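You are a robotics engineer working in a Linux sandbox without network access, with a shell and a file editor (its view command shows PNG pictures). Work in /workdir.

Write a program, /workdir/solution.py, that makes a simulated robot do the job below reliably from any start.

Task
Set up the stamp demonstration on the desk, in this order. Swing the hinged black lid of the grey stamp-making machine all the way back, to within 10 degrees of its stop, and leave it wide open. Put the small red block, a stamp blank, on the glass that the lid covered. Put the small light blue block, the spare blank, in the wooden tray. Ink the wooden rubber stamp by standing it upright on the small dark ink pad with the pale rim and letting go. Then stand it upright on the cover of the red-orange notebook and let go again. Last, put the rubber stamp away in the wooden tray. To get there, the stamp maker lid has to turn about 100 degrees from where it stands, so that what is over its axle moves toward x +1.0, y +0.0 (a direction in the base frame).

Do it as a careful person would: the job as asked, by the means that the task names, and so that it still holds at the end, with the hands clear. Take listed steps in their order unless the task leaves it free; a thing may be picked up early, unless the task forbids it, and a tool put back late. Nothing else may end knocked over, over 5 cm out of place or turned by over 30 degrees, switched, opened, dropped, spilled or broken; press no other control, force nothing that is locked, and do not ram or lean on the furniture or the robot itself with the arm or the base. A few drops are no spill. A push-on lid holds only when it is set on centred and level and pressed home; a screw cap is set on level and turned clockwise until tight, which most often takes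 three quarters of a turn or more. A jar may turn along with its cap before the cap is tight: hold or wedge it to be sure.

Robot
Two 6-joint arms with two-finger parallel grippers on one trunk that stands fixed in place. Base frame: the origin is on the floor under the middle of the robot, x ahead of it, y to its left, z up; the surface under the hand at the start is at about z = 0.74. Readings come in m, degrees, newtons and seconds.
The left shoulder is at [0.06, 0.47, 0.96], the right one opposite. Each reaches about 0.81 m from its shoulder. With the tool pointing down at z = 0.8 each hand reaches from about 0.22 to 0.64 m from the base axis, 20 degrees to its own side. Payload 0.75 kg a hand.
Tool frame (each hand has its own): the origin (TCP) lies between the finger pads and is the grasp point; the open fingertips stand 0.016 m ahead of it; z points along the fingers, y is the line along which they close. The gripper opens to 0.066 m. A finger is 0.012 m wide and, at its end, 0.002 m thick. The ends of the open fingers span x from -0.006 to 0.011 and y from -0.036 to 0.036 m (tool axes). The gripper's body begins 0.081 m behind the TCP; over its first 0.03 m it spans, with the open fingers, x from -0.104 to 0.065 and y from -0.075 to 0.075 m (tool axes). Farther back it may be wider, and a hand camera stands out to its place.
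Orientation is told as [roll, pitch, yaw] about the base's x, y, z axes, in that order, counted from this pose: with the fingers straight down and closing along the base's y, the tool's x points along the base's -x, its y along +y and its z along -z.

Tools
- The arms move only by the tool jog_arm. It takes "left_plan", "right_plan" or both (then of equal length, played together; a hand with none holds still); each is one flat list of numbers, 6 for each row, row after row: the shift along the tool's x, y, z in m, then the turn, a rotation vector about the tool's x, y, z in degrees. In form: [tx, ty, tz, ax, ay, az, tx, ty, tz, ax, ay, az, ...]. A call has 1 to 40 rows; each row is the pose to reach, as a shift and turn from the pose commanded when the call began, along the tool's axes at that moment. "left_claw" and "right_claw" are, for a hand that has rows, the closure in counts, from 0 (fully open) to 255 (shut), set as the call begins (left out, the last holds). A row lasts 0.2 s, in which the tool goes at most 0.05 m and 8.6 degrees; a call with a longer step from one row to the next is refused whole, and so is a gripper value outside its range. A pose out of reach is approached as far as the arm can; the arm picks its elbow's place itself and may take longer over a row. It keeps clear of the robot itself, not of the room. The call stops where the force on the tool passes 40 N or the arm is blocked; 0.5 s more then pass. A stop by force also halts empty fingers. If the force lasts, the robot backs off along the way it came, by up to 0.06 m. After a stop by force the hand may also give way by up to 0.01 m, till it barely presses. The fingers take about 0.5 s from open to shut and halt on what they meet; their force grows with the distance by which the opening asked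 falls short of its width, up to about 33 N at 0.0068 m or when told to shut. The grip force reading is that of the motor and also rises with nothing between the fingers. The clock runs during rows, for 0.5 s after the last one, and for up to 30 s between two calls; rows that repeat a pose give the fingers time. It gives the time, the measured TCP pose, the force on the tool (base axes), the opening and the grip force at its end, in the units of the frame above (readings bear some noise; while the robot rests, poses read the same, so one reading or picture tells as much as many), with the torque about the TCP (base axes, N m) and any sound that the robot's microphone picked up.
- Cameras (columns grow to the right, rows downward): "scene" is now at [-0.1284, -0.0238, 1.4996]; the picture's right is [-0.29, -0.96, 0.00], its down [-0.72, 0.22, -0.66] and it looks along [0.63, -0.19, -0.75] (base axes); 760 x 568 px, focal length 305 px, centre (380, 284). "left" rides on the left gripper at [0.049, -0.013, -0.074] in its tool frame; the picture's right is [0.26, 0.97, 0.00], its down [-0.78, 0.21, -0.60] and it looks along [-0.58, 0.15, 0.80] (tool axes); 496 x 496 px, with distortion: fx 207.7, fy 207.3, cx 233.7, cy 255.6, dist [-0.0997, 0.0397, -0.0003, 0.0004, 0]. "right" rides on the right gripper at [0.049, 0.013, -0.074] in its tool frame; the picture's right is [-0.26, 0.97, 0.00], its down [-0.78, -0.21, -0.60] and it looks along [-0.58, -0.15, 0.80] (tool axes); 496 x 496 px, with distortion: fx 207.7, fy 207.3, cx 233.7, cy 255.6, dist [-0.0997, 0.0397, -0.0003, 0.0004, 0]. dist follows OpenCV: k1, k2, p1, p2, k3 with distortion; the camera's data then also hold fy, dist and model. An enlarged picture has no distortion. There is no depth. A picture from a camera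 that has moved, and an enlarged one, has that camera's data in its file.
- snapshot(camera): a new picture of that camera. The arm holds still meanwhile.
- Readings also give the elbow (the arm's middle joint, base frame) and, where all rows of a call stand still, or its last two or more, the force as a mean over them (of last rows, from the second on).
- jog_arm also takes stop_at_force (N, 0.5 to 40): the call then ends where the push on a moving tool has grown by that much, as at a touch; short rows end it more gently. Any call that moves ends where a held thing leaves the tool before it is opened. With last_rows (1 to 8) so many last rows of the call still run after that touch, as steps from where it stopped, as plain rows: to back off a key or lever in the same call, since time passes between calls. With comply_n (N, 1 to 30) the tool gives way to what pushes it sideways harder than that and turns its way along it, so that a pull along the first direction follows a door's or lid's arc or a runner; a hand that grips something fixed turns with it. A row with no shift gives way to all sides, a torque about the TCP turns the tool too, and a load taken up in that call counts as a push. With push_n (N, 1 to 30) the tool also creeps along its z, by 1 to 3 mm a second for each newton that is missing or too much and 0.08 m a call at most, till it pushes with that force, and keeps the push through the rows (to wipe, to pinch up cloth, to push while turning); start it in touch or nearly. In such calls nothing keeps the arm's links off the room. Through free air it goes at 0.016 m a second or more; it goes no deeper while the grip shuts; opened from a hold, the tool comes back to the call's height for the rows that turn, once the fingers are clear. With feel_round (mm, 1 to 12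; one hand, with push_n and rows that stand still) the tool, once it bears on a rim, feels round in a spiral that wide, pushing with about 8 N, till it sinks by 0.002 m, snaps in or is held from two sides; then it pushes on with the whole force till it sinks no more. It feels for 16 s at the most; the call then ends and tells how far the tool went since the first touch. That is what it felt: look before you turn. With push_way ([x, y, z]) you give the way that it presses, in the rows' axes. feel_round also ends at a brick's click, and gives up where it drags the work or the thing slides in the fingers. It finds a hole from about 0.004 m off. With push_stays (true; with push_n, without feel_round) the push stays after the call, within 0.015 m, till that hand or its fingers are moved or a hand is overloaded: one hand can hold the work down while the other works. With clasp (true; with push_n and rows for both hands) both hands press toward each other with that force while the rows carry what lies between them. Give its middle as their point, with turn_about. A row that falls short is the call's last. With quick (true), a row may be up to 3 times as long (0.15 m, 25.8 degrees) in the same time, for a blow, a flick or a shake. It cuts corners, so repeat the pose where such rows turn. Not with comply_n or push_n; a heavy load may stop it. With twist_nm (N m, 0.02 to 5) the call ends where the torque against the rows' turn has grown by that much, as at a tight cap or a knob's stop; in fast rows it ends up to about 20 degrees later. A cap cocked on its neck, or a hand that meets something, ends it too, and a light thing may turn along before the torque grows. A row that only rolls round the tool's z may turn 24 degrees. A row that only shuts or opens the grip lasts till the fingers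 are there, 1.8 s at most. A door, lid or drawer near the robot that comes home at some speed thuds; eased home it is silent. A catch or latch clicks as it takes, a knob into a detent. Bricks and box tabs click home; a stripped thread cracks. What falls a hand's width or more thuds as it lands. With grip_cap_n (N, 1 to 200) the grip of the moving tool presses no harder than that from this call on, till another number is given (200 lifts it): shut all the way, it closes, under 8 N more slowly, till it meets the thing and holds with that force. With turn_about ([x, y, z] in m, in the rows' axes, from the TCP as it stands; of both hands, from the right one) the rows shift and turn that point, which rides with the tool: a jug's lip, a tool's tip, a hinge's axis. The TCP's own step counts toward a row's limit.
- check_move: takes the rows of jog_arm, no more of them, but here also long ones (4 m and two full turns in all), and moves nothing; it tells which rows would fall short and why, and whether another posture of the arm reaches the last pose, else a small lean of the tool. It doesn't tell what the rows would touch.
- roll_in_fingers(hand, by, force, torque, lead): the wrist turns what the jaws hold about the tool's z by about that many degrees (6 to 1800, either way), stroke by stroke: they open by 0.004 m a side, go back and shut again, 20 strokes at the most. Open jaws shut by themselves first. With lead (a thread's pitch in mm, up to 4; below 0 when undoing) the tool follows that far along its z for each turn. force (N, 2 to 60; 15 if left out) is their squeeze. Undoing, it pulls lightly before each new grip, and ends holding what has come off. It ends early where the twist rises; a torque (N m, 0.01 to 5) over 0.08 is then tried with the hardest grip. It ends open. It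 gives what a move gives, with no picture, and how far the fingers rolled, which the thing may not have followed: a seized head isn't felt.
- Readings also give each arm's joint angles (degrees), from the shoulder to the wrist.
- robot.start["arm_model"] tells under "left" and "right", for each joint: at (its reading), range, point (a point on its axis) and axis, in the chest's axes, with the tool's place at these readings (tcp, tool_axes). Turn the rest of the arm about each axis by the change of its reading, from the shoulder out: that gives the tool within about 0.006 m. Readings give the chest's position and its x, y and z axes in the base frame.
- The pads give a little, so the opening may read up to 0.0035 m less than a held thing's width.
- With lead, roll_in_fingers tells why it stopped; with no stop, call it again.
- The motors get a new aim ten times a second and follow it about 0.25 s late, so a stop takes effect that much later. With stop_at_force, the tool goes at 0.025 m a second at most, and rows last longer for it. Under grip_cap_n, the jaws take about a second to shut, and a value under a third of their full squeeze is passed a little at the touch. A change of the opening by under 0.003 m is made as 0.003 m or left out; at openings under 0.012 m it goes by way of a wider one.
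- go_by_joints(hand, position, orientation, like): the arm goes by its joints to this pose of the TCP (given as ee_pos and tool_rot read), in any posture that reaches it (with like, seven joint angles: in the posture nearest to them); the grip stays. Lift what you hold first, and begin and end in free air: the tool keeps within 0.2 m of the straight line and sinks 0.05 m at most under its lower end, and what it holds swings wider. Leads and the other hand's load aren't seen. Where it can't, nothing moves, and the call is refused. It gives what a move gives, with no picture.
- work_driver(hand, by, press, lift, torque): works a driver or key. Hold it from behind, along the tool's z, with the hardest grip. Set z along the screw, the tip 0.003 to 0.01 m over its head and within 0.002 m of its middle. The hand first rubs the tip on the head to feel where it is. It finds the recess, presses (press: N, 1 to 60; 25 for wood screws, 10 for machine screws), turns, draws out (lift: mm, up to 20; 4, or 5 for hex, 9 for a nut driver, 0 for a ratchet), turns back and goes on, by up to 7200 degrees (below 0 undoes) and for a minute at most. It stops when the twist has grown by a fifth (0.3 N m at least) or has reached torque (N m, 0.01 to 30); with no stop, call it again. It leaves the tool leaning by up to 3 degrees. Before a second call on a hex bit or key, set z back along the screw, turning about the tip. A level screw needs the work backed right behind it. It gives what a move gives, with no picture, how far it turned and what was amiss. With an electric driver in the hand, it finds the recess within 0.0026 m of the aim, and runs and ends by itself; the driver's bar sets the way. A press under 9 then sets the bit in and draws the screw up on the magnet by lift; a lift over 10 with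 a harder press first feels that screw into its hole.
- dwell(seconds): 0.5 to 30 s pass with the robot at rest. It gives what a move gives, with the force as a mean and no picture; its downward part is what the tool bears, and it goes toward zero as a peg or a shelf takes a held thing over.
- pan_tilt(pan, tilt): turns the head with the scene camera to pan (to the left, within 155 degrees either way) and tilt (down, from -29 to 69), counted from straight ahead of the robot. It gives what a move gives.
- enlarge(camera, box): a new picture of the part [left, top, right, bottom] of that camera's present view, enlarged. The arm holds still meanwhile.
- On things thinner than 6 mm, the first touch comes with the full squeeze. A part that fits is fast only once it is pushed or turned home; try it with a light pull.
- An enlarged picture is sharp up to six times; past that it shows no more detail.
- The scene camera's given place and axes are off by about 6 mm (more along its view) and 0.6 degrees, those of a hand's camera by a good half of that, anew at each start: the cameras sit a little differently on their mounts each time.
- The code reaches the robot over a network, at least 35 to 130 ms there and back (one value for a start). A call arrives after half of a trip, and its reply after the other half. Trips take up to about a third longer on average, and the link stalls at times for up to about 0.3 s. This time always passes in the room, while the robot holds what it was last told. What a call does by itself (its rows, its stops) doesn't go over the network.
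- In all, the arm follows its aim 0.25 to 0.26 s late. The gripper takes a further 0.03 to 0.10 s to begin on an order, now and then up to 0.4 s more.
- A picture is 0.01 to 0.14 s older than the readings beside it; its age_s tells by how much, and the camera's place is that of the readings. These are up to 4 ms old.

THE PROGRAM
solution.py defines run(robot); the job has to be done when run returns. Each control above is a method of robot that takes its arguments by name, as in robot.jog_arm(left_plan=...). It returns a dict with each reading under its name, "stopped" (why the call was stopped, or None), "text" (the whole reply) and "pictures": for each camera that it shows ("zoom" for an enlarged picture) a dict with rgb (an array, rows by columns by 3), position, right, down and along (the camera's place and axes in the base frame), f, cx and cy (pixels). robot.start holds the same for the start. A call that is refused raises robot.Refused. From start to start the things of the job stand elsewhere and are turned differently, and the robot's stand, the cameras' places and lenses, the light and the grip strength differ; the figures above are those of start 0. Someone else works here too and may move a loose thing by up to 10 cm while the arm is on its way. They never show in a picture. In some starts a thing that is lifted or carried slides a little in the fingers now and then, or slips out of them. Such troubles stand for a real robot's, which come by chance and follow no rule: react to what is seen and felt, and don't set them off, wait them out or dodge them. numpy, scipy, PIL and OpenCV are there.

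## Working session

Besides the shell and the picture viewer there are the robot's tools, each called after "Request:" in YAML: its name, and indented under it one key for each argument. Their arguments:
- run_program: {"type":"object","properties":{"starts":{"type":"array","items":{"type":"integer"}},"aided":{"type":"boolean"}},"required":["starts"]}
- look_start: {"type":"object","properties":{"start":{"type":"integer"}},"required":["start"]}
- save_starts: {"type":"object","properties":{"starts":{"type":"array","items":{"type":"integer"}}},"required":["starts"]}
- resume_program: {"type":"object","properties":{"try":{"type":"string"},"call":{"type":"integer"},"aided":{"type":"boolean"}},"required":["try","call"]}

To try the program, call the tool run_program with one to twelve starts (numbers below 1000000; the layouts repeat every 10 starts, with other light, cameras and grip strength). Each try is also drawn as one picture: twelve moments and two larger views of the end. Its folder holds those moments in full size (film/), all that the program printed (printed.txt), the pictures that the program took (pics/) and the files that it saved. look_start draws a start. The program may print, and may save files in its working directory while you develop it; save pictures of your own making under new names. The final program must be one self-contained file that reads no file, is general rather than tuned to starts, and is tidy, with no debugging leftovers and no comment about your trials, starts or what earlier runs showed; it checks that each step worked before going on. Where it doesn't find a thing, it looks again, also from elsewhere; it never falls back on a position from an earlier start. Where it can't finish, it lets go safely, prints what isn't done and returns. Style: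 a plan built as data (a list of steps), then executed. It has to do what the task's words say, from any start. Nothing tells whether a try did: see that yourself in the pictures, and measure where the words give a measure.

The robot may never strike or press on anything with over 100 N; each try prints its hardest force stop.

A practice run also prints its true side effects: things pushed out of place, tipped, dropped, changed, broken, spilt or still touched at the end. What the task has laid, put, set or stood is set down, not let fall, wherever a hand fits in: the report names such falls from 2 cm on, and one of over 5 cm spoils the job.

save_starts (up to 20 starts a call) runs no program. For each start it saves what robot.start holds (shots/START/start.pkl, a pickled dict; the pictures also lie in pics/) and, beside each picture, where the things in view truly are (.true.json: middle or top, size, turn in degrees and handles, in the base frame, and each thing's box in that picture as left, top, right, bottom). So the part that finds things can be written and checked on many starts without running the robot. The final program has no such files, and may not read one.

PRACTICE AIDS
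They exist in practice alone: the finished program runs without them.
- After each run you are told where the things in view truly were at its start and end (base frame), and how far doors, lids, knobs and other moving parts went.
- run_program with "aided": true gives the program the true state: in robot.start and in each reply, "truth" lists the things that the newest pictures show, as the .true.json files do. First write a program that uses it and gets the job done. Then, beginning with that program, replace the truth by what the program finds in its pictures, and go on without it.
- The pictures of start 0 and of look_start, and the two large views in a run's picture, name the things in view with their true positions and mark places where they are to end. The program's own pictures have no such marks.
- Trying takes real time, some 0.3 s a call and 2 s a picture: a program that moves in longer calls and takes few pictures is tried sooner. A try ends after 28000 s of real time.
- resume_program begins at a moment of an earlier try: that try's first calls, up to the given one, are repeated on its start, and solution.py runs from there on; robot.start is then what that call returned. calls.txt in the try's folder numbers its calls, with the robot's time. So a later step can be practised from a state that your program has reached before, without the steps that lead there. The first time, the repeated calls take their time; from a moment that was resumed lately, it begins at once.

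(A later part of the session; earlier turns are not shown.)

```bash
cd /workdir; cat src/f_steps.py
```

```text
# ----------------------------------------------------------------------------- working

DESK_PARTS = [(0.5, -0.27, 0.76), (0.48, 0.06, 0.76), (0.33, -0.18, 0.76), (0.33, 0.1, 0.76)]
DESK_CORNERS = [(x, y, 0.76) for x in (0.33, 0.63) for y in (-0.36, -0.05, 0.26)]
# (hand, x, y, z, pitch, spin) from which a hand's camera overlooks a part of the desk
LOOKOUTS = [("left", 0.36, 0.1, 0.96, 0, 0), ("right", 0.33, -0.1, 0.96, 0, -30),
            ("right", 0.44, -0.33, 0.97, 0, 0), ("right", 0.27, -0.27, 0.95, 0, -25),
            ("right", 0.62, -0.38, 0.95, 25, 0), ("left", 0.52, 0.2, 0.96, 20, 0),
            ("left", 0.25, 0.2, 0.95, 0, 35), ("left", 0.25, 0.06, 0.95, 0, 45),
            ("right", 0.25, -0.08, 0.95, 0, -45)]


def lookout_pose(side, x, y, z, pitch, spin):
    heading = np.degrees(np.arctan2(y - SHOULDERS[side][1, 3], x - SHOULDERS[side][0, 3]))
    return shift(x, y, z) @ turn("z", heading + spin) @ turn("y", -pitch) @ POINTING_DOWN


class Worker:
    """The robot's skills: finding, picking up and setting down things, and opening the lid."""

    def __init__(self, robot):
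        self.world, self.refused = World(robot), robot.Refused
        self.arms = {side: Arm(robot, self.world, side) for side in SHOULDERS}

    def use(self, side):
        self.arms[OTHER[side]].park()
        return self.arms[side]

    def park(self):
        for arm in self.arms.values():
            arm.park()

    def back_off(self):
        """After trouble, take the hands up from whatever they are near."""
        for arm in self.arms.values():
            solids = [DESK_SOLID] + self.world.solids(self.world.held_by(arm.side))
            if arm_gap(arm.side, joints_for(arm.side, arm.tool), arm.gap, solids) < 0.025:
                arm.slide(way_out(arm.tool) * HOVER)

    # finding

    def look_from(self, lookout, *wanted):
        arm = self.use(lookout[0])
        arm.travel(lookout_pose(*lookout))
        if arm.gap < 0.05 and not self.world.held_by(arm.side):
            arm.open_to(FULL_GAP)
        return self.world.look(arm.side, *wanted)

    def lookouts_for(self, place):
        """The lookouts, those first from which the place shows near and just above the fingers."""
        def remoteness(lookout):
            seen = carry(invert(lookout_pose(*lookout) @ self.world.mounts[lookout[0]]), place[None])[0]
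            return np.linalg.norm(seen) + 0.2 * np.linalg.norm(seen[:2] / max(seen[2], 0.01) - (0, -0.55))

        return sorted(LOOKOUTS, key=remoteness)

    def survey(self):
        """Find the things, and look at them with each hand, which calibrates its arm."""
        self.park()
        for part in DESK_PARTS:
            self.world.glance(part)
        self.find("stamp maker")
        for lookout in LOOKOUTS[:3]:
            self.look_from(lookout)
        for name in THINGS:
            if name not in self.world.poses:
                self.find(name)

    def searches(self, name):
        """Look for a thing from one place after the other; yields what each look found."""
        world = self.world
        place = world.pose(name)[:3, 3] if name in world.poses else world.lost.get(name)
        if place is not None:
            yield world.glance(place, name)
            self.park()
            yield world.glance(place, name)
            for lookout in self.lookouts_for(place)[:2]:
                yield self.look_from(lookout, name)
            if name in world.poses and name != "stamp maker":
                world.lose(name)
        self.park()
        for corner in DESK_CORNERS:
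            yield world.glance(corner, name)
        for lookout in LOOKOUTS:
            yield self.look_from(lookout, name)

    def find(self, name):
        if not any(found.get(name) for found in self.searches(name)):
            raise Trouble(f"the {name} is not to be seen")
        if self.world.may_have_fallen(name):
            self.look_from(self.lookouts_for(self.world.pose(name)[:3, 3])[0], name)

    def sees(self, arm, *names):
        """For each thing, whether the hand's camera or else the head's shows it; None if neither can tell."""
        world = self.world
        by_hand, by_head = world.look(arm.side, *names), {}
        if not all(by_hand[name] for name in names):
            by_head = world.glance(world.pose(names[0])[:3, 3], *names)
        return [max(by_hand[name], by_head.get(name), key=[None, False, True].index) for name in names]

    # the lid

    def approach_lid(self, stroke):
        """Bring a hand to the start of the stroke; gives its arm and the poses of the stroke."""
        side, lean = stroke.plan(self.world)
        print("   stroke", side, lean)  # DEV
        arm = self.use(side)
        arm.open_to(stroke.opening)
        arm.travel(stroke.path(self.world, side, lean)[0] @ shift(z=-stroke.hover))
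        for back in (0.025, 0):
            self.world.look(side)
            path = stroke.path(self.world, side, lean)
            if not arm.reach(path[0] @ shift(z=-back)):
                arm.slide(-stroke.hover * arm.tool[:3, 2])
                raise Trouble("the hand met something on its way to the lid")
        return arm, path

    def lift_lid(self):
        arm, path = self.approach_lid(LIFT_BY_BAR)
        arm.open_to(0, grip_cap_n=15)
        if 0.004 < arm.gap < 0.016 and arm.follow(path):
            self.world.lid = LIFT_BY_BAR.until
        arm.open_to(0.022, grip_cap_n=200)
        arm.slide(-0.08 * arm.tool[:3, 2])
        arm.park()

    def push_lid(self):
        arm, path = self.approach_lid(PUSH_HOME)
        arm.follow(path, pace=0.005)
        self.world.lid = LID_STOP
        arm.slide(-0.12 * arm.tool[:3, 2])
        arm.park()

    # carrying

    def pick(self, name, grip):
        world, arm, layout = self.world, self.use(grip.side), self.world.layout()
        world.failures.append(world.pose(name) @ grip.grasp)
        arm.open_to(grip.opening)
        arm.travel(backed(world.pose(name) @ grip.grasp, HOVER))
        for height, tries in ((0.045, 1), (0.022, 0), (0, 0), (0, 0)):
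            if not self.sees(arm, name)[0]:
                raise Trouble(f"the {name} is no longer where it was")
            world.confirm(layout)
            if not arm.reach(backed(world.pose(name) @ grip.grasp, height), tries):
                raise Trouble(f"the hand met something on its way to the {name}")
        arm.open_to(0)
        if abs(arm.gap - THINGS[name].width) > 0.007:
            arm.open_to(grip.opening)
            raise Trouble(f"the fingers did not get a good hold of the {name}")
        world.failures.pop()
        world.take_hold(name, arm.side)
        world.look(arm.side, name)  # DEV
        arm.slide(way_out(arm.tool) * 0.04)
        self.sees(arm, name)

    def hold(self, name):
        """The grip in which the thing is held now."""
        side = self.world.holder[name]
        return Grip(side, invert(self.world.poses[name]), 0, 0, joints_for(side, self.world.tool(side)))

    def place(self, name, spot, *support):
        """Stand the held thing on a spot, which lies on the support or else on the desk."""
        world, arm, layout = self.world, self.arms[self.world.holder[name]], self.world.layout()

        def base():
            return world.pose(*support) if support else np.eye(4)

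        def goal():
            return base() @ on_base @ invert(world.poses[name])

        on_base = invert(base()) @ spot
        planned = goal()
        world.failures.append(planned)
        arm.travel(backed(planned, 0.05), 0.025)
        for height in (0.032, 0.016, 0.004):
            if False in self.sees(arm, name, *support)[1:]:
                raise Trouble(f"the {support[0]} is no longer where it was")
            world.confirm(layout)
            if has_moved(planned, goal()):
                raise Trouble(f"the {name} has slid in the fingers")
            arm.reach(moved(goal(), height * UP), tries=0)
        arm.touch_down(goal()[2, 3])
        self.sees(arm, name)
        if has_moved(goal(), arm.tool) or arm.tool[2, 3] - goal()[2, 3] > 0.012:
            raise Trouble(f"the {name} has not come down on its place")
        world.failures.pop()
        self.release(name)
        if not self.sees(arm, name)[0]:
            self.find(name)

    def release(self, name):
        arm = self.arms[self.world.holder[name]]
        self.world.let_go(name)
        arm.open_to(THINGS[name].release, rows=4)
        arm.slide(way_out(arm.tool) * (HOVER + 0.01))

    def unload(self, name):
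        """Get a thing out of the hand safely: on a free spot, or else on whatever lies under it."""
        world, arm = self.world, self.arms[self.world.holder[name]]
        spots = desk_spots(world, name, arm.side, THINGS[name].rest_near(world.pose(name)))
        _, _, spot = best_landing(world, name, [self.hold(name)], spots)
        if spot is not None:
            with contextlib.suppress(Trouble):
                self.place(name, spot)
        if name in world.holder:
            pose = world.pose(name)
            height = THINGS[name].corners(pose)[:, 2].min() - world.level_under(name, pose[:3, 3])
            level = arm.tool[2, 3] - height
            arm.slide(-max(height - 0.01, 0) * UP)
            arm.touch_down(level)
            self.release(name)


# ----------------------------------------------------------------------------- the steps

class Survey:
    title = "find the things"
    lasting = False

    def advance(self, worker):
        worker.survey()

    def is_done(self, worker):
        return len(worker.world.poses) == len(THINGS)


class OpenLid:
    title = "swing the stamp maker's lid all the way back"
    lasting = True

    def advance(self, worker):
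        if worker.world.lid < 65:
            worker.lift_lid()
        else:
            worker.push_lid()

    def is_done(self, worker):
        return worker.world.measure_lid() >= LID_STOP - 6


@dataclass
class Put:
    """Stand a thing on a site.  Where no one arm reaches both, it changes hands by way of the desk."""
    name: str
    site: Site
    lasting: bool = True
    next_site: Site = None
    bearable: float = 3.5

    @property
    def title(self):
        return f"put the {self.name} {self.site.label}"

    def spots(self, world):
        spots = self.site.spots(world, self.name)
        if spots and self.next_site and self.next_site.support in world.poses:
            side = nearer_hand(self.next_site.frame(world))
            costs = np.array([stretch(side, pose) for pose, _ in spots])
            spots = [(pose, cost + extra) for (pose, cost), extra in zip(spots, costs - costs.min())]
        return spots

    def way(self, world, grips):
        """The next move's grip and spot, and the support unless it is the desk; takes each hand's grips."""
        name, spots = self.name, self.spots(world)
        cost, grip, spot = cheapest(world, name, grips, spots)
        print("   way", name, "direct", cost, grip and grip.side, [own[0].cost if own else None for own in grips])  # DEV
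        if cost <= self.bearable:
            return grip, spot, self.site.support
        onward, taker, _ = cheapest(world, name, [free_grips(world, name, side) for side in SHOULDERS], spots)
        if taker is None:
            raise Trouble(f"no arm reaches the {self.site.support}")
        ways = [(cost - onward - self.bearable, grip, spot, self.site.support),
                cheapest(world, name, grips, desk_spots(world, name, taker.side, world.stance(name)))]
        lying = THINGS[name].rest_near(world.pose(name))
        if not np.allclose(lying, world.stance(name)) and min(way[0] for way in ways) > 9:
            # There is no room here to take it so that it can be stood up: it is moved into the open first.
            ways = [cheapest(world, name, grips, desk_spots(world, name, nearer_hand(world.pose(name)), lying, 0.1))]
        print("   ways", onward, taker.side, [way[0] for way in ways])  # DEV
        cost, *way = min(ways, key=lambda way: way[0])
        if np.isinf(cost):
            raise Trouble(f"no arm can take the {name} there")
        return way

    def advance(self, worker):
        world = worker.world
        worker.find(self.site.support)
        if self.name not in world.holder:
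            worker.find(self.name)
            if self.name in world.set_down and self.site.bears(world, self.name):
                return
            grips = [grips_for(world, self.name, side, world.pose(self.name)) for side in SHOULDERS]
            worker.pick(self.name, self.way(world, grips)[0])
        worker.place(self.name, *self.way(world, [[worker.hold(self.name)]])[1:])

    def is_done(self, worker):
        world, names = worker.world, {self.name, self.site.support}
        if names <= set(world.layout()):
            world.glance(world.pose(self.name)[:3, 3], *names)
            return self.site.bears(world, self.name)
        return False


class ClearHands:
    title = "empty the hands and take them away"
    lasting = False

    def advance(self, worker):
        for name in list(worker.world.holder):
            worker.unload(name)
        worker.park()

    def is_done(self, worker):
        return not worker.world.holder


ON_GLASS = Site("on the glass", "stamp maker", GLASS, GLASS_HALF, [(0, 0)], 0.018)
ON_PAD = Site("on the ink pad", "ink pad", shift(z=PAD_TOP), PAD, [(0, 0)], 0.0105)
ON_COVER = Site("on the notebook", "notebook", shift(z=COVER_TOP), COVER,
                list(itertools.product((-0.012, 0, 0.012), (-0.036, -0.018, 0, 0.018, 0.036))), 0.014)
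IN_TRAY = Site("in the tray", "tray", shift(z=TRAY_FLOOR), TRAY_INSIDE,
               [(x, 0) for x in np.arange(-0.05, 0.051, 0.01)], 0.018)
IN_TRAY_END = Site("in the tray", "tray", shift(z=TRAY_FLOOR), TRAY_INSIDE,
                   [(x, 0) for x in (-0.05, -0.04, 0.04, 0.05)], 0.018)

PLAN = [
    Survey(),
    OpenLid(),
    Put("red blank", ON_GLASS),
    Put("blue blank", IN_TRAY_END),
    Put("rubber stamp", ON_PAD, lasting=False),
    Put("rubber stamp", ON_COVER, lasting=False, next_site=IN_TRAY, bearable=8),
    Put("rubber stamp", IN_TRAY, bearable=8),
]
TRIES = 10


def carry_out(step, worker, check_first=False):
    """Work on a step until it is seen to be done; False if that does not come about."""
    troubled = False
    for attempt in range(TRIES):
        try:
            if troubled:
                troubled = False
                worker.back_off()
            if attempt or not check_first:
                step.advance(worker)
            if step.is_done(worker):
                print("done:", step.title)  # DEV
                return True
        except (Trouble, ValueError, worker.refused) as trouble:
            print(f"{step.title}: {trouble}")
            troubled = True
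    return False


def run(robot):
    worker = Worker(robot)
    undone = list(itertools.dropwhile(lambda step: carry_out(step, worker), PLAN))
    if not undone:
        carry_out(ClearHands(), worker)
        undone = [step for step in PLAN if step.lasting and not carry_out(step, worker, check_first=True)]
    if not carry_out(ClearHands(), worker):
        undone.append(ClearHands())
    for step in undone:
        print("not done:", step.title)
```

```bash
cd /workdir; grep -n "blue" runs/025_start456/log.txt | grep -v "^.*blue blank: true" | sed -n 28,120p | cut -c1-220; echo; cat runs/025_start456/printed.txt | tail -30; ls runs/025_start456 runs/025_start456/pics | head -20
```

```text
124:  [27] scene ('stamp maker', 'red blank') 0.5s tray:0.69/0.3/1 stam:0.91/0.9/1 red :0.94/0.6/1 rubb:0.93/1.0/0 blue:0.59/0.3/14 ink :0.77/0.2/0/c0.60 blue*:-
131:  [28] scene ('tray',) 0.4s tray:0.75/1.0/6 stam:0.91/0.3/0 blue:0.55/0.7/9 ink :0.96/0.4/0/c0.86 blue*:-
134:  [29] scene ('blue blank',) 0.6s note:0.97/0.5/0 tray:0.78/0.8/1 stam:0.96/0.7/1 red :0.99/0.2/0 rubb:0.98/0.4/0 blue:0.47/1.0/1 ink :0.93/0.7/0/c0.86 blue*:- blue*:-
143:  [30] scene ('blue blank',) 1.9s note:0.94/0.5/0 tray:0.79/0.8/0 stam:0.96/0.7/1 red :0.99/0.2/0 rubb:0.93/0.4/0 blue:0.47/1.0/1 ink :0.90/0.7/0/c0.85 blue*:- blue*:-
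150:  [31] right ('blue blank',) 0.5s note:1.00/0.6/1 stam:0.92/0.5/0 red :0.98/0.8/0 rubb:0.92/1.0/2 blue:0.17/0.8/1 blue~:0.77/0.9/1 ink :0.91/0.9/1/c0.70 blue*:-
154:   way blue blank direct 2.1665305063283764 left [np.float64(0.3513051055433422), np.float64(0.09922610899645107)]
158:  [32] left ('blue blank',) 0.7s stam:0.83/0.6/1 blue:0.34/1.0/4 ink :0.91/0.6/1/c0.83 blue*:- blue*:-
161:  [33] scene ('blue blank',) 0.5s note:0.78/0.5/0 tray:0.98/0.4/0 stam:0.93/0.4/1 rubb:0.93/0.5/1 blue:0.19/0.6/2 ink :0.99/0.6/0/c0.94 blue*:- blue*:-
167:put the blue blank in the tray: the blue blank is no longer where it was
168:  [34] scene ('tray',) 0.3s tray:0.97/0.5/0 blue:0.24/0.3/1 ink :0.98/0.4/0/c0.92 blue*:-
171:  [35] scene ('blue blank',) 0.5s note:0.89/0.5/0 tray:0.99/0.4/0 stam:0.93/0.4/1 rubb:0.95/0.5/0 blue:0.32/0.6/2 ink :0.99/0.6/0/c0.94 blue*:- blue*:-
177:  [36] scene ('blue blank',) 0.5s note:0.94/0.5/0 tray:0.73/0.6/0 stam:0.96/0.8/1 red :0.96/0.3/0 rubb:0.96/0.5/0 blue:0.19/1.0/1 ink :0.98/0.8/0/c0.91 blue*:- blue*:-
183:  [37] right ('blue blank',) 0.4s note:1.00/0.6/1 stam:0.93/0.5/0 red :0.99/0.8/0 rubb:0.94/1.0/1 blue:0.76/0.8/0 ink :0.93/0.9/1/c0.69 blue*:-
188:   way blue blank direct 2.205216884150942 left [np.float64(0.3753582249874101), np.float64(0.26072045298992136)]
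193:  [38] left ('blue blank',) 0.8s note:0.84/0.5/3 stam:0.98/0.2/6 blue:0.30/1.0/23 ink :0.93/0.6/1/c0.82 blue*:- blue*:-
195:  [39] scene ('blue blank',) 0.9s note:0.89/0.5/1 tray:0.96/0.3/0 stam:0.95/0.5/1 red :1.00/0.3/0 rubb:0.95/0.5/0 blue:0.28/0.4/0 blue*:- blue*:-
199:put the blue blank in the tray: the blue blank is no longer where it was
200:  [40] scene ('tray',) 1.0s tray:0.98/0.5/0 stam:0.91/0.2/1 blue:0.25/0.2/0 blue*:-
202:  [41] scene ('blue blank',) 0.9s note:0.92/0.5/0 tray:0.99/0.3/0 stam:0.95/0.5/1 red :0.96/0.3/0 rubb:0.96/0.5/0 blue:0.51/0.4/14 blue*:- blue*:-
208:  [42] scene ('blue blank',) 0.6s note:0.94/0.5/0 tray:0.72/0.6/0 stam:0.96/0.8/1 red :0.97/0.3/0 rubb:0.93/0.5/0 blue:0.23/1.0/6 ink :0.95/0.7/0/c0.89 blue*:- blue*:-
213:  [43] right ('blue blank',) 0.3s note:1.00/0.6/1 stam:0.92/0.5/0 red :1.00/0.8/0 rubb:0.93/1.0/1 blue:0.89/0.8/1 ink :0.95/0.8/1/c0.70
216:   way blue blank direct 2.5504593858550186 left [np.float64(0.5782593200542051), np.float64(0.36413075890666996)]
220:  [44] left ('blue blank',) 1.2s stam:0.99/0.5/3 blue:0.27/1.0/5 ink :0.90/0.6/0/c0.81 blue*:-
222:  [45] scene ('blue blank',) 0.5s note:0.92/0.5/0 tray:0.81/0.3/0 stam:0.94/0.5/1 red :1.00/0.3/0 rubb:0.97/0.5/1 blue:0.33/0.2/0 blue*:0.94/0.4/2
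226:put the blue blank in the tray: the blue blank has been moved
227:  [46] scene ('tray',) 0.8s tray:0.87/0.4/0 stam:0.90/0.2/1 blue:0.94/0.4/0 blue*:-
230:  [47] scene ('blue blank',) 0.5s tray:0.88/0.4/0 stam:0.91/0.7/1 red :0.93/1.0/0 blue:0.92/0.4/0 ink :1.00/0.2/0/c1.00 blue*:-
233:   way blue blank direct 3.0157560370521397 left [np.float64(0.8690859685488121), np.float64(0.3615690512329972)]
236:  [48] left ('blue blank',) 0.6s tray:0.98/0.3/1 stam:0.92/0.4/1 red :0.84/0.3/0 blue:0.39/1.0/8 blue*:- blue*:-
238:  [49] scene ('blue blank',) 1.7s tray:0.81/0.7/0 stam:0.95/0.8/1 red :0.94/0.9/0 blue:0.27/0.7/0 ink :0.93/1.0/0/c0.81 blue*:- blue*:-
240:put the blue blank in the tray: the blue blank is no longer where it was
241:  [50] scene ('tray',) 0.6s tray:0.75/0.7/0 blue:0.27/0.7/0 ink :0.95/0.6/0/c0.82 blue*:- blue*:-
243:  [51] scene ('blue blank',) 0.8s tray:0.77/0.7/0 stam:0.95/0.8/1 red :0.94/0.9/0 blue:0.29/0.7/0 ink :0.93/1.0/0/c0.81 blue*:- blue*:-
247:  [52] scene ('blue blank',) 1.2s tray:0.79/1.0/0 stam:0.92/1.0/1 red :0.85/1.0/0 blue:0.45/1.0/0 ink :0.87/1.0/0/c0.79 blue*:- blue*:-
251:  [53] right ('blue blank',) 0.8s note:1.00/0.6/0 stam:0.93/0.5/0 red :1.00/0.8/0 rubb:0.94/1.0/1 blue:0.00/1.0/0 ink :0.91/0.9/1/c0.69 blue*:- blue*:-
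256:  [54] left ('blue blank',) 0.7s tray:0.90/0.6/0 stam:0.86/0.7/1 red :0.91/1.0/0 blue:0.20/1.0/0 ink :0.71/0.4/1/c0.60 blue*:- blue*:-
259:  [55] scene ('blue blank',) 1.2s note:0.90/0.7/1 stam:0.95/0.5/1 rubb:0.98/1.0/1 blue*:-
261:  [56] scene ('blue blank',) 1.1s note:0.90/0.6/0 tray:0.77/0.7/0 stam:0.96/0.7/1 rubb:0.97/0.6/0 ink :0.89/1.0/0/c0.80 blue*:-
263:  [57] scene ('blue blank',) 1.4s tray:0.81/0.7/0 blue*:0.70/1.0/1
266:  [58] left ('blue blank',) 2.6s tray:0.94/1.0/1 blue:0.50/1.0/1 blue*:- blue*:- blue*:-
268:   way blue blank direct 2.823628142661722 left [np.float64(1.2206755362824058), None]
271:  [59] left ('blue blank',) 3.7s blue:0.39/1.0/2 blue*:- blue*:- blue*:-
273:  [60] scene ('blue blank',) 1.9s tray:0.86/0.5/0 blue:0.75/1.0/1 blue*:- blue*:-
277:  [61] left ('blue blank',) 2.1s blue:0.36/1.0/0 blue*:- blue*:- blue*:-
279:  [62] scene ('blue blank',) 2.2s tray:0.87/0.5/0 blue:0.66/0.8/1 blue*:- blue*:-
283:  [63] left ('blue blank',) 2.7s blue:0.25/1.0/25 blue*:- blue*:- blue*:-
285:  [64] scene ('blue blank',) 3.7s tray:0.90/0.5/1 blue:0.71/0.6/1 blue*:- blue*:-
289:  [65] left ('blue blank',) 3.2s blue:0.13/1.0/11 blue*:- blue*:- blue*:-
291:  [66] scene ('blue blank',) 1.9s tray:0.95/0.5/1 blue:0.65/0.6/1 blue*:- blue*:-
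296:put the blue blank in the tray: the fingers did not get a good hold of the blue blank
298:  [67] scene ('tray',) 1.2s tray:0.80/1.0/2 stam:0.92/0.3/0 ink :0.91/0.6/0/c0.82 blue*:-
300:  [68] scene ('blue blank',) 2.0s tray:0.86/0.5/1 blue:0.09/0.9/1 blue~:0.73/0.9/1 blue*:- blue*:-
304:  [69] left ('blue blank',) 1.8s tray:0.93/1.0/1 blue:0.69/1.0/5 blue*:- blue*:-
307:   way blue blank direct 2.4646057478636587 left [np.float64(0.678322617947422), None]
310:  [70] left ('blue blank',) 1.4s blue*:- blue*:-
312:  [71] scene ('blue blank',) 1.9s tray:0.93/0.6/1 blue:0.57/1.0/1 blue*:- blue*:-
316:  [72] left ('blue blank',) 2.0s blue:0.08/1.0/8 blue*:- blue*:- blue*:-
318:  [73] scene ('blue blank',) 2.0s tray:0.94/0.6/1 blue:0.58/0.8/1 blue*:- blue*:-
322:  [74] left ('blue blank',) 2.0s blue:0.37/1.0/23 blue*:- blue*:- blue*:-
324:  [75] scene ('blue blank',) 3.0s tray:0.94/0.6/1 blue:0.69/0.7/0 blue*:- blue*:-
328:  [76] left ('blue blank',) 1.7s blue:0.65/1.0/10 blue*:0.76/1.0/2 blue*:-
333:put the blue blank in the tray: the fingers did not get a good hold of the blue blank
335:  [77] scene ('tray',) 1.1s tray:0.76/1.0/1 stam:0.92/0.3/0 ink :0.94/0.6/0/c0.82 blue*:-
337:  [78] scene ('blue blank',) 1.7s tray:0.94/0.5/1 blue:0.58/0.9/13 blue*:- blue*:-
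341:  [79] left ('blue blank',) 1.9s tray:0.93/1.0/2 blue:0.67/1.0/6 blue*:- blue*:-
344:   way blue blank direct 2.179134298043797 left [np.float64(0.534280424758009), None]
347:  [80] left ('blue blank',) 1.9s blue:0.21/1.0/5 blue*:- blue*:- blue*:-
349:  [81] scene ('blue blank',) 3.5s tray:0.93/0.6/1 blue:0.47/1.0/0 blue*:- blue*:- blue*:-
352:put the blue blank in the tray: the blue blank is no longer where it was
353:  [82] scene ('tray',) 1.3s tray:0.81/1.0/2 stam:0.92/0.3/0 ink :0.94/0.6/0/c0.82 blue*:-
355:  [83] scene ('blue blank',) 2.0s tray:0.91/0.6/1 blue:0.61/1.0/4 blue*:- blue*:-
359:  [84] left ('blue blank',) 2.3s tray:0.92/1.0/1 blue:0.61/1.0/1 blue*:- blue*:-
362:   way blue blank direct 2.74742884634397 left [np.float64(0.703650521380942), None]
365:  [85] left ('blue blank',) 2.4s blue:0.38/1.0/2 blue*:- blue*:- blue*:-
367:  [86] scene ('blue blank',) 2.1s tray:0.91/0.3/2 blue:0.64/1.0/2 blue*:0.70/1.0/0 blue*:-
370:put the blue blank in the tray: the blue blank has been moved
371:  [87] scene ('tray',) 1.1s tray:0.67/0.7/0 stam:0.92/0.3/0 ink :0.94/0.6/0/c0.83 blue*:-
373:  [88] scene ('blue blank',) 2.2s tray:0.94/0.3/0 blue:0.70/1.0/0 blue*:- blue*:-
377:  [89] left ('blue blank',) 2.0s tray:0.91/1.0/2 blue:0.67/1.0/2 blue*:- blue*:-
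380:   way blue blank direct 2.6057888421967523 left [np.float64(1.0138987330940257), None]
383:  [90] left ('blue blank',) 2.9s blue:0.27/1.0/26 blue*:- blue*:- blue*:-
385:  [91] scene ('blue blank',) 2.0s tray:0.95/0.6/1 blue:0.67/1.0/0 blue*:- blue*:-
389:  [92] left ('blue blank',) 2.4s blue:0.34/1.0/22 blue*:- blue*:- blue*:-
391:  [93] scene ('blue blank',) 1.8s tray:0.93/0.6/1 blue:0.65/0.8/6 blue*:- blue*:-
395:  [94] left ('blue blank',) 1.4s blue:0.56/1.0/8 blue*:- blue*:-
398:  [95] left ('blue blank',) 1.2s blue:0.59/1.0/1 blue*:- blue*:-
402:put the blue blank in the tray: the fingers did not get a good hold of the blue blank
404:  [96] scene ('tray',) 1.1s tray:0.81/1.0/2 stam:0.92/0.3/0 ink :0.89/0.6/0/c0.83 blue*:-
406:  [97] scene ('blue blank',) 1.9s tray:0.87/0.6/0 blue:0.75/0.9/2 blue*:- blue*:-
409:  [98] left ('blue blank',) 2.1s tray:0.90/1.0/1 blue:0.71/1.0/4 blue*:- blue*:-
411:   way blue blank direct 2.44386244098673 left [np.float64(0.7380101624705923), None]
414:  [99] left ('blue blank',) 2.0s blue:0.29/1.0/7 blue*:- blue*:- blue*:-
416:  [100] scene ('blue blank',) 1.9s tray:0.95/0.6/1 blue:0.67/1.0/0 blue*:- blue*:-

looks 107 real 1132s
red bl h-0/-0 t4
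put the blue blank in the tray: the blue blank is no longer where it was
put the blue blank in the tray: the blue blank is no longer where it was
put the blue blank in the tray: the blue blank has been moved
put the blue blank in the tray: the blue blank is no longer where it was
put the blue blank in the tray: the fingers did not get a good hold of the blue blank
put the blue blank in the tray: the fingers did not get a good hold of the blue blank
put the blue blank in the tray: the blue blank is no longer where it was
put the blue blank in the tray: the blue blank has been moved
put the blue blank in the tray: the fingers did not get a good hold of the blue blank
put the blue blank in the tray: the blue blank is no longer where it was
not done: put the blue blank in the tray
not done: put the rubber stamp on the ink pad
not done: put the rubber stamp on the notebook
not done: put the rubber stamp in the tray

runs/025_start456:
calls.txt
film
film.png
log.pkl
log.txt
pics
printed.txt
solution.py

runs/025_start456/pics:
000_left.json
000_left.png
000_right.json
000_right.png
000_scene.json
000_scene.png
002_zoom.json
002_zoom.png
003_zoom.json
```

```bash
cd /workdir; cat src/c_vision.py; cat src/b_things.py
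```

```text
# ----------------------------------------------------------------------------- seeing

# colour: (hue, its leeway, the chroma below which it counts as faint)
HUES = {"red": (25, 6, 12), "orange": (37, 5, 12), "brown": (49, 5, 10), "tan": (58, 6, 10),
        "yellow": (68, 6, 10), "blue": (-132, 14, 5)}
BODY_IN_VIEW = 0.87  # below this part of its height, a hand's picture shows the gripper's body


class View:
    """A picture without distortion, its colours measured against the picture's own greys."""

    def __init__(self, picture):
        self.read_pose = shift(*picture["position"])
        axes = np.column_stack([picture["right"], picture["down"], picture["along"]])
        self.read_pose[:3, :3] = Rotation.from_matrix(axes).as_matrix()
        self.focal, self.centre = picture["f"], np.array([picture["cx"], picture["cy"]], float)
        rgb = picture["rgb"].astype(np.float32)
        self.valid = np.ones(rgb.shape[:2], np.float32)
        if "dist" in picture:
            self.valid[int(BODY_IN_VIEW * len(rgb)):] = 0
            rgb = self.straighten(rgb, picture)
        self.valid = cv2.erode(self.valid, np.ones((7, 7)), borderValue=0)
        red, green, blue = cv2.split(cv2.GaussianBlur(rgb, (0, 0), 0.7))
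        self.light = (red + green + blue) / 3
        self.tint = self.against_grey(red - green + 1j * ((red + green) / 2 - blue))
        self.tones = {}

    def straighten(self, rgb, picture, border=25):
        lens = np.array([[self.focal, 0, picture["cx"]], [0, picture["fy"], picture["cy"]], [0, 0, 1]])
        self.centre = self.centre + border
        plain = np.array([[self.focal, 0, self.centre[0]], [0, self.focal, self.centre[1]], [0, 0, 1]])
        size = (rgb.shape[1] + 2 * border, rgb.shape[0] + 2 * border)
        maps = cv2.initUndistortRectifyMap(lens, np.array(picture["dist"]), None, plain, size, cv2.CV_32FC1)
        self.valid = cv2.remap(self.valid, *maps, cv2.INTER_NEAREST)
        return cv2.remap(rgb, *maps, cv2.INTER_CUBIC, borderMode=cv2.BORDER_REPLICATE)

    def against_grey(self, tint):
        """Take off the colour cast, which changes with brightness."""
        light, sample = self.light[::4, ::4].ravel() / 255, tint[::4, ::4].ravel()
        grey = np.abs(sample + 3 + 8j) < 30
        for leeway in (15, 9, 6):
            curve = np.polyfit(light[grey], sample[grey], 2)
            grey = np.abs(sample - np.polyval(curve, light)) < leeway
        return tint - np.polyval(curve, np.clip(self.light / 255, *np.percentile(light[grey], (1, 99))))

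    def tone(self, colour):
        """An image that is higher inside a patch of that colour than around it."""
        if colour not in self.tones:
            if colour in HUES:
                hue, leeway, faint = HUES[colour]
                tint = self.tint * np.exp(-1j * np.radians(hue))
                off = np.maximum(np.abs(tint.imag) - 1, 0) / np.maximum(tint.real, 1e-3)
                tone = np.maximum(tint.real, 0) / (1 + np.minimum(off / np.radians(leeway), 99) ** 4)
                if colour == "blue":
                    # Beside warm colours, its shaded sides look merely grey.
                    tone += np.clip(0.3 * tint.real, -2 * faint, 0)
            elif colour == "rimmed":
                # Only what is thin and pale counts.
                ground = cv2.morphologyEx(self.light, cv2.MORPH_OPEN, np.ones((13, 13)))
                tone = -60 * (self.light + 10) / (ground + 10)
            else:
                tone = self.light if colour == "lighter" else -self.light
            self.tones[colour] = tone.astype(np.float32)
        return self.tones[colour]

    def contrast(self, colour, inner, outer):
        """How clearly tones inside and outside make an edge of that colour, from 0 to 1."""
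        step, level = inner - outer, np.abs(inner) + np.abs(outer)
        if colour in HUES:
            return np.clip(step / (level + HUES[colour][2]) / 0.55, 0, 1)
        return np.interp(step / (level + 20), (0, 0.04, 0.13, 0.35), (0, 0.3, 0.65, 1))

    def pixels(self, points):
        """Where points of the camera's frame show."""
        return self.centre + self.focal * points[..., :2] / np.maximum(points[..., 2:], 1e-3)

    def shows(self, pixels):
        return read_at(self.valid, pixels) > 0.5


def read_at(image, pixels):
    spots = np.clip(pixels, -9, 9999).astype(np.float32).reshape(-1, pixels.shape[-2], 2)
    return cv2.remap(image, spots, None, cv2.INTER_LINEAR).reshape(pixels.shape[:-1])


@dataclass
class Screen:
    """What may hide a thing from a camera: boxes, and balls for the arms (base frame)."""
    camera: np.ndarray
    solids: list
    balls: np.ndarray

    def rays(self, points):
        rays = points @ self.camera[:3, :3].T
        return unit(rays), np.linalg.norm(rays, axis=1)

    def behind_arms(self, points):
        """Which of these points of the camera's frame an arm hides."""
        (rays, length), centres = self.rays(points), self.balls[:, :3] - self.camera[:3, 3]
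        along = rays @ centres.T
        miss = (centres**2).sum(1) - along**2 - self.balls[:, 3] ** 2
        return ((miss < 0) & (along > 0) & (along < length[:, None] + 0.004)).any(1)

    def behind_things(self, points):
        (rays, length), eye = self.rays(points), self.camera[:3, 3]
        hidden = np.zeros(len(points), bool)
        for solid in self.solids:
            axes = solid.pose[:3, :3]
            start, way = (eye - solid.pose[:3, 3]) @ axes, rays @ axes + 1e-12
            cuts = (np.array([-1, 1])[:, None, None] * (solid.half - 0.001) - start) / way
            enter, leave = cuts.min(0).max(1), cuts.max(0).min(1)
            hidden |= (enter < leave) & (enter > 0) & (enter < length - 0.003)
        return hidden


def hull_edge(view, pose, hull, count):
    """Points evenly along the outline of a hull, and the outline's outward normals."""
    flat = view.pixels(carry(pose, hull))
    ring = cv2.convexHull(flat.astype(np.float32), returnPoints=False)[:, 0]
    sides = flat[np.roll(ring, -1)] - flat[ring]
    lengths = np.linalg.norm(sides, axis=1) + 1e-9
    normals = sides[:, ::-1] * (1, -1) / lengths[:, None]
    ends = np.cumsum(lengths)
    count = int(np.clip(ends[-1] / 3, 1, count))
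    marks = (np.arange(count) + 0.5) * ends[-1] / count
    side = np.searchsorted(ends, marks)
    rest = ((ends[side] - marks) / lengths[side])[:, None]
    points = hull[ring][side] * rest + hull[np.roll(ring, -1)][side] * (1 - rest)
    return points, normals[side], (normals, (normals * flat[ring]).sum(1))


def patch_edges(view, pose, patch, count):
    """The stretches (points, outward normals) that bound a patch in the picture."""
    from_below = patch.sole is not None and invert(pose)[2, 3] < patch.sole[:, 2].max()
    edges = [hull_edge(view, pose, hull, count) for hull in patch.hulls + [patch.sole] * int(from_below)]
    for own, (spots, outward, _) in enumerate(edges):
        flat = view.pixels(carry(pose, spots))
        beyond = np.array([(flat @ sides.T - levels).max(1) for _, _, (sides, levels) in edges])
        if own < len(patch.hulls):
            keep = (np.delete(beyond, own, 0) > 1.5).all(0)
        else:
            keep, outward = (beyond < -2.5).any(0), -outward
        if keep.any():
            yield spots[keep], outward[keep]


@dataclass
class Outline:
    """The part of a thing's outline that a camera should see; points are in the thing's frame.

    Of the whole outline, framed is the part in the picture and clear of the arms, and share
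    the part that no other thing hides either.
    """
    points: np.ndarray
    normals: np.ndarray
    colours: np.ndarray
    share: float
    framed: float

    @classmethod
    def of(cls, view, expected, patches, screen, step=np.zeros(6), count=70):
        """The outline of the patches, a step away from their expected pose in the camera's frame."""
        pose = expected @ nudge(step)
        points, normals, colours, total, framed = [np.zeros((0, 3))], [np.zeros((0, 2))], [], 1, 0
        for patch in patches:
            seen = carry(pose, patch.hulls[0])
            if seen[:, 2].min() < 0.015:
                total += count
                continue
            if patch.facing is not None and unit(seen.mean(0)) @ pose[:3, :3] @ patch.facing > -0.2:
                continue
            for spots, outward in patch_edges(view, pose, patch, count):
                seen = carry(pose, spots)
                total += len(spots)
                keep = view.shows(view.pixels(seen)) & ~screen.behind_arms(seen)
                framed += keep.sum()
                keep &= ~screen.behind_things(carry(expected, spots))
                points.append(spots[keep])
                normals.append(outward[keep])
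                colours += [patch.colour] * keep.sum()
        return cls(np.vstack(points), np.vstack(normals), np.array(colours), len(colours) / total, framed / total)

    def usable(self):
        return len(self.points) >= 14 and self.share >= 0.2

    def best_shift(self, view, pixels, radius):
        """(score, shift in pixels) at which the outline lies best on the picture's edges."""
        stride = max(1.0, radius / 12)
        steps = np.arange(-12, 13)[np.abs(np.arange(-12, 13)) * stride <= radius + 0.5] * stride
        shifts = np.stack(np.meshgrid(steps, steps), -1).reshape(-1, 1, 2)
        score = np.zeros(len(shifts))
        for colour in set(self.colours):
            own = self.colours == colour
            spots, across = pixels[own] + shifts, self.normals[own] * (1.2 + 0.6 * stride)
            tone = view.tone(colour)
            edge = view.contrast(colour, read_at(tone, spots - across), read_at(tone, spots + across))
            score += (edge * view.shows(spots)).sum(1) / len(pixels)
        best = np.argmax(score * (1 - 0.1 * (shifts[:, 0] ** 2).sum(1) / radius**2))
        return score[best], shifts[best, 0]

    def edges(self, view, pixels, radius):
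        """For each point, the nearest good edge along its normal: (pixel, clearness)."""
        marks = np.arange(-2 * int(radius) - 6, 2 * int(radius) + 7) / 2
        spots = pixels[:, None] + marks[:, None] * self.normals[:, None]
        found, clear = np.zeros(len(pixels)), np.zeros(len(pixels))
        for colour in set(self.colours):
            own = self.colours == colour
            tone = read_at(view.tone(colour), spots[own])
            slope = tone[:, 2:-6] + tone[:, 3:-5] - tone[:, 5:-3] - tone[:, 6:-2]
            before, at, after = slope[:, :-2], slope[:, 1:-1], slope[:, 2:]
            edge = view.contrast(colour, tone[:, :-10], tone[:, 10:]) * (at >= before) * (at >= after)
            edge *= (at > 0.3 * (tone[:, :-10] - tone[:, 10:])) * view.shows(spots[own][:, 5:-5])
            pick = np.arange(own.sum()), (edge * np.exp(-0.7 * (marks[5:-5] / radius) ** 2)).argmax(1)
            bend = np.minimum(before[pick] - 2 * at[pick] + after[pick], -1e-6)
            found[own] = marks[5:-5][pick[1]] + 0.25 * np.clip((before - after)[pick] / bend, -1, 1)
            clear[own] = edge[pick]
        return pixels + found[:, None] * self.normals, clear


def pixel_slopes(view, pose, points):
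    """How the pixels of points move with a nudge of the pose: n x 2 x 6."""
    seen = carry(pose, points)
    by_point = np.concatenate([np.tile(np.eye(2), (len(seen), 1, 1)), -seen[:, :2, None] / seen[:, 2:, None]], 2)
    by_point = view.focal / seen[:, 2:, None] * by_point @ pose[:3, :3]
    return np.concatenate([by_point, np.cross(points[:, None], by_point)], 2)


@dataclass
class Fit:
    """A thing's pose in a picture, as a step from the expected one."""
    step: np.ndarray
    spread: np.ndarray
    support: float
    clearness: float
    share: float
    framed: float
    surprise: float

    @property
    def merit(self):
        return self.support * (0.6 + 0.4 * self.share) - 0.003 * self.surprise


def fit_outline(view, pose, spread, patches, screen, aligned=False):
    """Fit the patches to the picture, from an expected pose (camera frame) and its covariance.

    A pose that is aligned already lies about right on the picture, however uncertain it is.
    """
    outline = Outline.of(view, pose, patches, screen)
    if not outline.usable():
        return None
    slopes = pixel_slopes(view, pose, outline.points)
    doubt = np.sqrt(np.einsum("nij,jk,nik->n", slopes, spread, slopes).mean())
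    pixels = view.pixels(carry(pose, outline.points))
    if aligned:
        doubt = min(doubt, 0.13 * np.sqrt(pixels.var(0).sum()))
    _, offset = outline.best_shift(view, pixels, np.clip(2.5 * doubt, 3, 45))
    pixel = max(1.0, 0.0007 * view.focal / np.linalg.norm(pose[:3, 3]))

    # The seventh unknown is how far blur moves all edges outward, in pixels.
    prior = np.diag(np.full(7, 1 / 0.35**2))
    prior[:6, :6] = np.linalg.inv(spread)
    step = np.zeros(7)
    for radius in np.clip(doubt * np.array([1.0, 0.7, 0.4, 0.2, 0, 0]), 2.5 * pixel, 14 * pixel):
        found, clear = outline.edges(view, pixels + offset, radius)
        weight = (clear > 0.3) * clear * min(1, 16 / len(clear)) / (0.6 * pixel) ** 2
        miss = ((found - pixels - offset) * outline.normals).sum(1)
        for _ in range(3):
            trust = weight / (1 + (miss / (0.45 * radius)) ** 2) ** 2
            now = pose @ nudge(step[:6])
            slopes = np.einsum("ni,nij->nj", outline.normals, pixel_slopes(view, now, outline.points))
            slopes = np.c_[slopes, np.ones(len(slopes))]
            miss = ((found - view.pixels(carry(now, outline.points))) * outline.normals).sum(1) - step[6]
            sureness = prior + slopes.T @ (slopes * trust[:, None])
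            change = np.linalg.solve(sureness, slopes.T @ (trust * miss) - prior @ step)
            step, miss = step + change, miss - slopes @ change
        support = np.mean((clear > 0.3) * np.exp(-0.5 * (miss / (1.2 * pixel)) ** 4))
        outline, offset = Outline.of(view, pose, patches, screen, step[:6]), 0
        if not outline.usable():
            return None
        pixels = view.pixels(carry(pose @ nudge(step[:6]), outline.points))
    return Fit(step[:6], np.linalg.inv(sureness)[:6, :6], support, clear.mean(), outline.share,
               outline.framed, step @ prior @ step)


CELL = 0.002


def level_grid(height, cell):
    """Points in rows and columns all over the desk, at that height."""
    xs, ys = np.meshgrid(np.arange(0.12, 0.88, cell), np.arange(-0.62, 0.5, cell))
    return np.stack([xs, ys, np.full_like(xs, height)], -1)


def peaks(merit, least):
    """The indices of the local peaks, the highest first."""
    tops = (merit > least) & (merit == cv2.dilate(merit, np.ones((9, 9))))
    return tuple(np.argwhere(tops)[np.argsort(-merit[tops])].T)


def blobs(view, screen, colour, size, height):
    """Places on a level plane where the picture has a spot of that colour and size, the best first."""
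    places = level_grid(height, 2 * CELL)
    pixels = view.pixels(carry(invert(screen.camera), places))
    tone, shown = read_at(view.tone(colour), pixels), view.shows(pixels).astype(np.float32)
    near, wide = (cv2.GaussianBlur(tone * shown, (0, 0), size * k / CELL)
                  / (cv2.GaussianBlur(shown, (0, 0), size * k / CELL) + 1e-6) for k in (0.15, 0.4))
    return places[peaks((near - wide) / HUES[colour][2] * shown, 0.25)]


def pale_frames(view, screen, half, height):
    """Poses on a level plane at which a thin pale line frames a plain rectangle, the best first."""
    places = level_grid(height, CELL)
    seen = carry(invert(screen.camera), places)
    pixels, few = view.pixels(seen), seen[::3, ::3].reshape(-1, 3)
    free = ~(screen.behind_arms(few) | screen.behind_things(few)).reshape(seen[::3, ::3].shape[:2])
    shown = view.shows(pixels) * cv2.resize(free.astype(np.float32), seen.shape[1::-1])
    light = np.log(np.maximum(read_at(view.light, pixels), 0) + 10)
    lines = np.minimum(cv2.morphologyEx(light, cv2.MORPH_TOPHAT, np.ones((7, 7))) / 0.25, 1) * shown
    spots = np.stack(np.meshgrid(*[np.arange(-26, 27) * CELL] * 2), -1)
    angles, merits = np.arange(0, 180, 6), []
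    for angle in angles:
        outside = (np.abs(spots @ turn("z", angle)[:2, :2]) - half).max(-1)
        rim, inside = (part / part.sum() for part in (np.exp(-(outside / 0.002 - 1) ** 2), outside < -0.004))
        merits.append(cv2.filter2D(lines, -1, rim - inside) / np.maximum(cv2.filter2D(shown, -1, rim), 0.55))
    best = peaks(np.max(merits, 0), 0.12)
    return moved(turn("z", angles[np.argmax(merits, 0)[best]]), places[best])


# ----------------------------------------------------------------------------- the things

@dataclass
class Solid:
    """A box that the arms keep clear of; one that is not opaque is just a margin."""
    pose: np.ndarray
    half: np.ndarray
    opaque: bool = True

    @classmethod
    def spanning(cls, xs, ys, zs, opaque=True):
        low, high = np.transpose([xs, ys, zs])
        return cls(shift(*(low + high) / 2), (high - low) / 2, opaque)

    def at(self, pose):
        return Solid(pose @ self.pose, self.half, self.opaque)

    def gap_to(self, points):
        out = np.abs((points - self.pose[:3, 3]) @ self.pose[:3, :3]) - self.half
        return np.linalg.norm(np.maximum(out, 0), axis=-1) + np.minimum(out.max(-1), 0)

    def corners(self):
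        return carry(self.pose, box_points(*np.c_[-self.half, self.half]))


def box_points(xs, ys, zs, rounding=0.0):
    """Points whose hull is a box, with rounded edges if asked."""
    low, high = np.transpose([xs, ys, zs])
    signs = np.array(list(itertools.product((-1, 1), repeat=3)))
    bulges = unit(np.array(list(itertools.product((0.0, 1.0), repeat=3))[1:]))
    reach = (high - low) / 2 - rounding + rounding * bulges
    return np.unique(((low + high) / 2 + signs[:, None] * reach).reshape(-1, 3), axis=0)


def lathe_points(*profile):
    """Points whose hull is the solid turned from (radius, height) pairs."""
    angles = np.radians(np.arange(0, 360, 22.5))
    return np.array([(r * np.cos(a), r * np.sin(a), z) for r, z in profile for a in angles])


def both(half):
    return -half, half


@dataclass
class Patch:
    """A piece of a thing that shows in one colour: a union of convex hulls.

    A flat one shows only to the side that it faces.  A sole is a hull of another colour under it.
    """
    colour: str
    hulls: list
    facing: tuple = None
    sole: np.ndarray = None


@dataclass
class Thing:
    """A thing's build, in a frame whose origin is the middle of its foot."""
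    patches: list
    solids: list
    symmetry: int = 180
    least_slant: float = 0.25
    coloured: bool = True

    def rests(self):
        """The poses in which it can lie on a level top, the upright one first."""
        return [np.eye(4)]

    def rest_near(self, pose):
        return max(self.rests(), key=lambda rest: rest[2, :3] @ pose[2, :3])

    def corners(self, pose):
        return carry(pose, np.vstack([solid.corners() for solid in self.solids]))


class Portable(Thing):
    """A thing that is carried, and may therefore fall."""
    tumbles = ()

    def rests(self):
        rests = [np.eye(4)]
        for tumble in self.tumbles:
            corners = self.corners(tumble)
            middle = (corners.min(0) + corners.max(0)) / 2
            rests.append(moved(tumble, -np.r_[middle[:2], corners[:, 2].min()]))
        return rests


class Blank(Portable):
    tumbles = turn("x", 90), turn("x", 180), turn("y", 90)
    width, release = 0.034, 0.052
    balls = np.array([(x, y, z, 0.008) for x in (-0.024, -0.008, 0.008, 0.024)
                      for y in both(0.01) for z in (0.008, 0.03)])

    def __init__(self, colour):
        super().__init__([Patch(colour, [box_points(both(0.031), both(0.017), (0.008, 0.038), 0.005)],
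                                sole=box_points(both(0.0295), both(0.0155), (0, 0.008)))],
                         [Solid.spanning(both(0.031), both(0.017), (0, 0.038))])

    def grasps(self, pose):
        """(tool pose in the blank's frame, cost): across its narrow sides, leaning if need be."""
        rest = self.rest_near(pose)
        height = self.corners(rest)[:, 2].max() - 0.013
        return [(invert(rest) @ shift(z=height + abs(lean) * 1.5e-4) @ turn("z", flip + skew) @ turn("x", lean)
                 @ turn("y", pitch) @ POINTING_DOWN,
                 (pitch / 60) ** 2 + (lean / 15) ** 2 + (skew / 14) ** 2)
                for flip in (0, 180) for pitch in range(-50, 51, 10)
                for lean in (0, -8, 8, -16, 16, -24, 24) for skew in (0, -10, 10)]

    def stance(self, pose):
        """The rest in which it is set down: a block may stay on the face on which it lay."""
        return self.rest_near(pose)


class Stamp(Portable):
    tumbles = turn("x", 93), turn("y", 90), turn("y", 112)
    width, release = 0.026, FULL_GAP
    balls = np.array([(x, y, 0.009, 0.009) for x in (-0.024, -0.008, 0.008, 0.024) for y in both(0.009)]
                     + [(0, 0, 0.06, 0.015)])

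    def __init__(self):
        super().__init__(
            [Patch("brown", [box_points(both(0.032), both(0.017), (0.004, 0.022), 0.003),
                             lathe_points((0.007, 0.022), (0.008, 0.045)),
                             lathe_points((0.008, 0.045), (0.015, 0.06), (0.011, 0.074))],
                   sole=box_points(both(0.03), both(0.015), (0, 0.004)))],
            [Solid.spanning(both(0.032), both(0.017), (0, 0.022)),
             Solid.spanning(both(0.013), both(0.013), (0.022, 0.074))])

    def grasps(self, pose):
        """(tool pose in the stamp's frame, cost): on its knob, from any side; well above the desk."""
        knob = moved(shift(z=0.058), pose[2, :3] * (0.006 if pose[2, 2] < 0.5 else 0))
        return [(knob @ turn("z", around) @ turn("y", pitch) @ POINTING_DOWN, (pitch / 50) ** 2)
                for around in range(0, 360, 15) for pitch in range(-110, 111, 10)]

    def stance(self, pose):
        return np.eye(4)


# The stamp maker's front faces its own -x.  The lid is given in the machine's frame when shut.
HINGE = shift(0.093, 0, 0.15)
LID_STOP = 100.0
LID_BAR = shift(-0.085, 0, 0.129)
LID_INSIDE = shift(0.0, 0, 0.143)
GLASS = shift(0.009, 0, 0.092)
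LID_SOLIDS = [Solid.spanning((-0.057, 0.093), both(0.07), (0.143, 0.15)),
              Solid.spanning((-0.057, -0.052), both(0.07), (0.092, 0.15)),
              Solid.spanning((-0.057, 0.093), (-0.07, -0.065), (0.092, 0.15)),
              Solid.spanning((-0.057, 0.093), (0.065, 0.07), (0.092, 0.15))]
LID_HANDLE = Solid.spanning((-0.091, -0.057), both(0.042), (0.123, 0.135), opaque=False)
LID_PATCHES = [Patch("darker", [box_points((-0.057, 0.093), both(0.07), (0.092, 0.15))]),
               Patch("darker", [box_points((-0.057, 0.093), both(0.07), (0.092, 0.092))], (0, 0, -1))]
LID_FRONT = [Patch("darker", [box_points((-0.057, -0.057), both(0.07), (0.092, 0.15))], (-1, 0, 0))]
GLASS_HALF = np.array([0.049, 0.0545])
GLASS_PATCH = Patch("lighter", [carry(GLASS, box_points(*map(both, GLASS_HALF), (0, 0)))], (0, 0, 1))
TRAY_INSIDE, TRAY_FLOOR = np.array([0.094, 0.0415]), 0.005
PAD, PAD_TOP = np.array([0.0425, 0.03]), 0.015
COVER, COVER_TOP = np.array([0.045, 0.07]), 0.008

THINGS = {
    "stamp maker": Thing(
        [Patch("yellow", [box_points((-0.098, -0.082), (-0.101, -0.075), (0.091, 0.098), 0.001)]),
         Patch("lighter", [box_points((0.004, 0.054), (0.076, 0.107), (0.0905, 0.0905))], (0, 0, 1)),
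         Patch("lighter", [box_points((-0.12, -0.12), (-0.011, 0.099), (0.0195, 0.032))], (-1, 0, 0)),
         Patch("darker", [box_points((-0.12, -0.12), (-0.0935, -0.0277), (0.047, 0.072))], (-1, 0, 0))],
        [Solid.spanning(both(0.12), both(0.11), (0, 0.09)),
         Solid.spanning((0.093, 0.11), both(0.07), (0.09, 0.15)),
         Solid.spanning((-0.102, -0.078), (-0.105, -0.071), (0.09, 0.104), opaque=False),
         Solid.spanning((0.0, 0.05), (0.078, 0.106), (0.09, 0.13), opaque=False)],
        symmetry=360),
    "red blank": Blank("red"),
    "blue blank": Blank("blue"),
    "rubber stamp": Stamp(),
    "tray": Thing(
        [Patch("tan", [box_points(both(0.1), both(0.0475), (0, 0.025), 0.002)])],
        [Solid.spanning(both(0.1), ys, (0, 0.025)) for ys in ((-0.0475, -0.0415), (0.0415, 0.0475))]
        + [Solid.spanning(xs, both(0.0475), (0, 0.025)) for xs in ((-0.1, -0.094), (0.094, 0.1))]),
    "ink pad": Thing(
        [Patch(colour, [box_points(both(0.0385), both(0.026), (PAD_TOP, PAD_TOP))], (0, 0, 1))
         for colour in ("darker", "rimmed")],
        [Solid.spanning(both(0.0425), both(0.03), (0, PAD_TOP))],
        least_slant=0.55, coloured=False),
    "notebook": Thing(
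        [Patch("orange", [box_points(both(COVER[0]), both(COVER[1]), (0.007, COVER_TOP))])],
        [Solid.spanning(both(COVER[0]), both(COVER[1]), (0, COVER_TOP))]),
}
SURE_FIRST = ["notebook", "tray", "stamp maker", "red blank", "rubber stamp", "blue blank", "ink pad"]
TOPS = [("stamp maker", GLASS, GLASS_HALF),
        ("stamp maker", shift(z=0.09), np.array([0.12, 0.11])),
        ("ink pad", shift(z=PAD_TOP), PAD),
        ("notebook", shift(z=COVER_TOP), COVER),
        ("tray", shift(z=TRAY_FLOOR), TRAY_INSIDE)]
DESK_SOLID = Solid.spanning((0.0, 1.5), (-1.0, 1.5), (DESK - 0.1, DESK))
ROBOT_BOARD = Solid.spanning((-0.3, 0.18), both(0.62), (DESK, 0.84))
```

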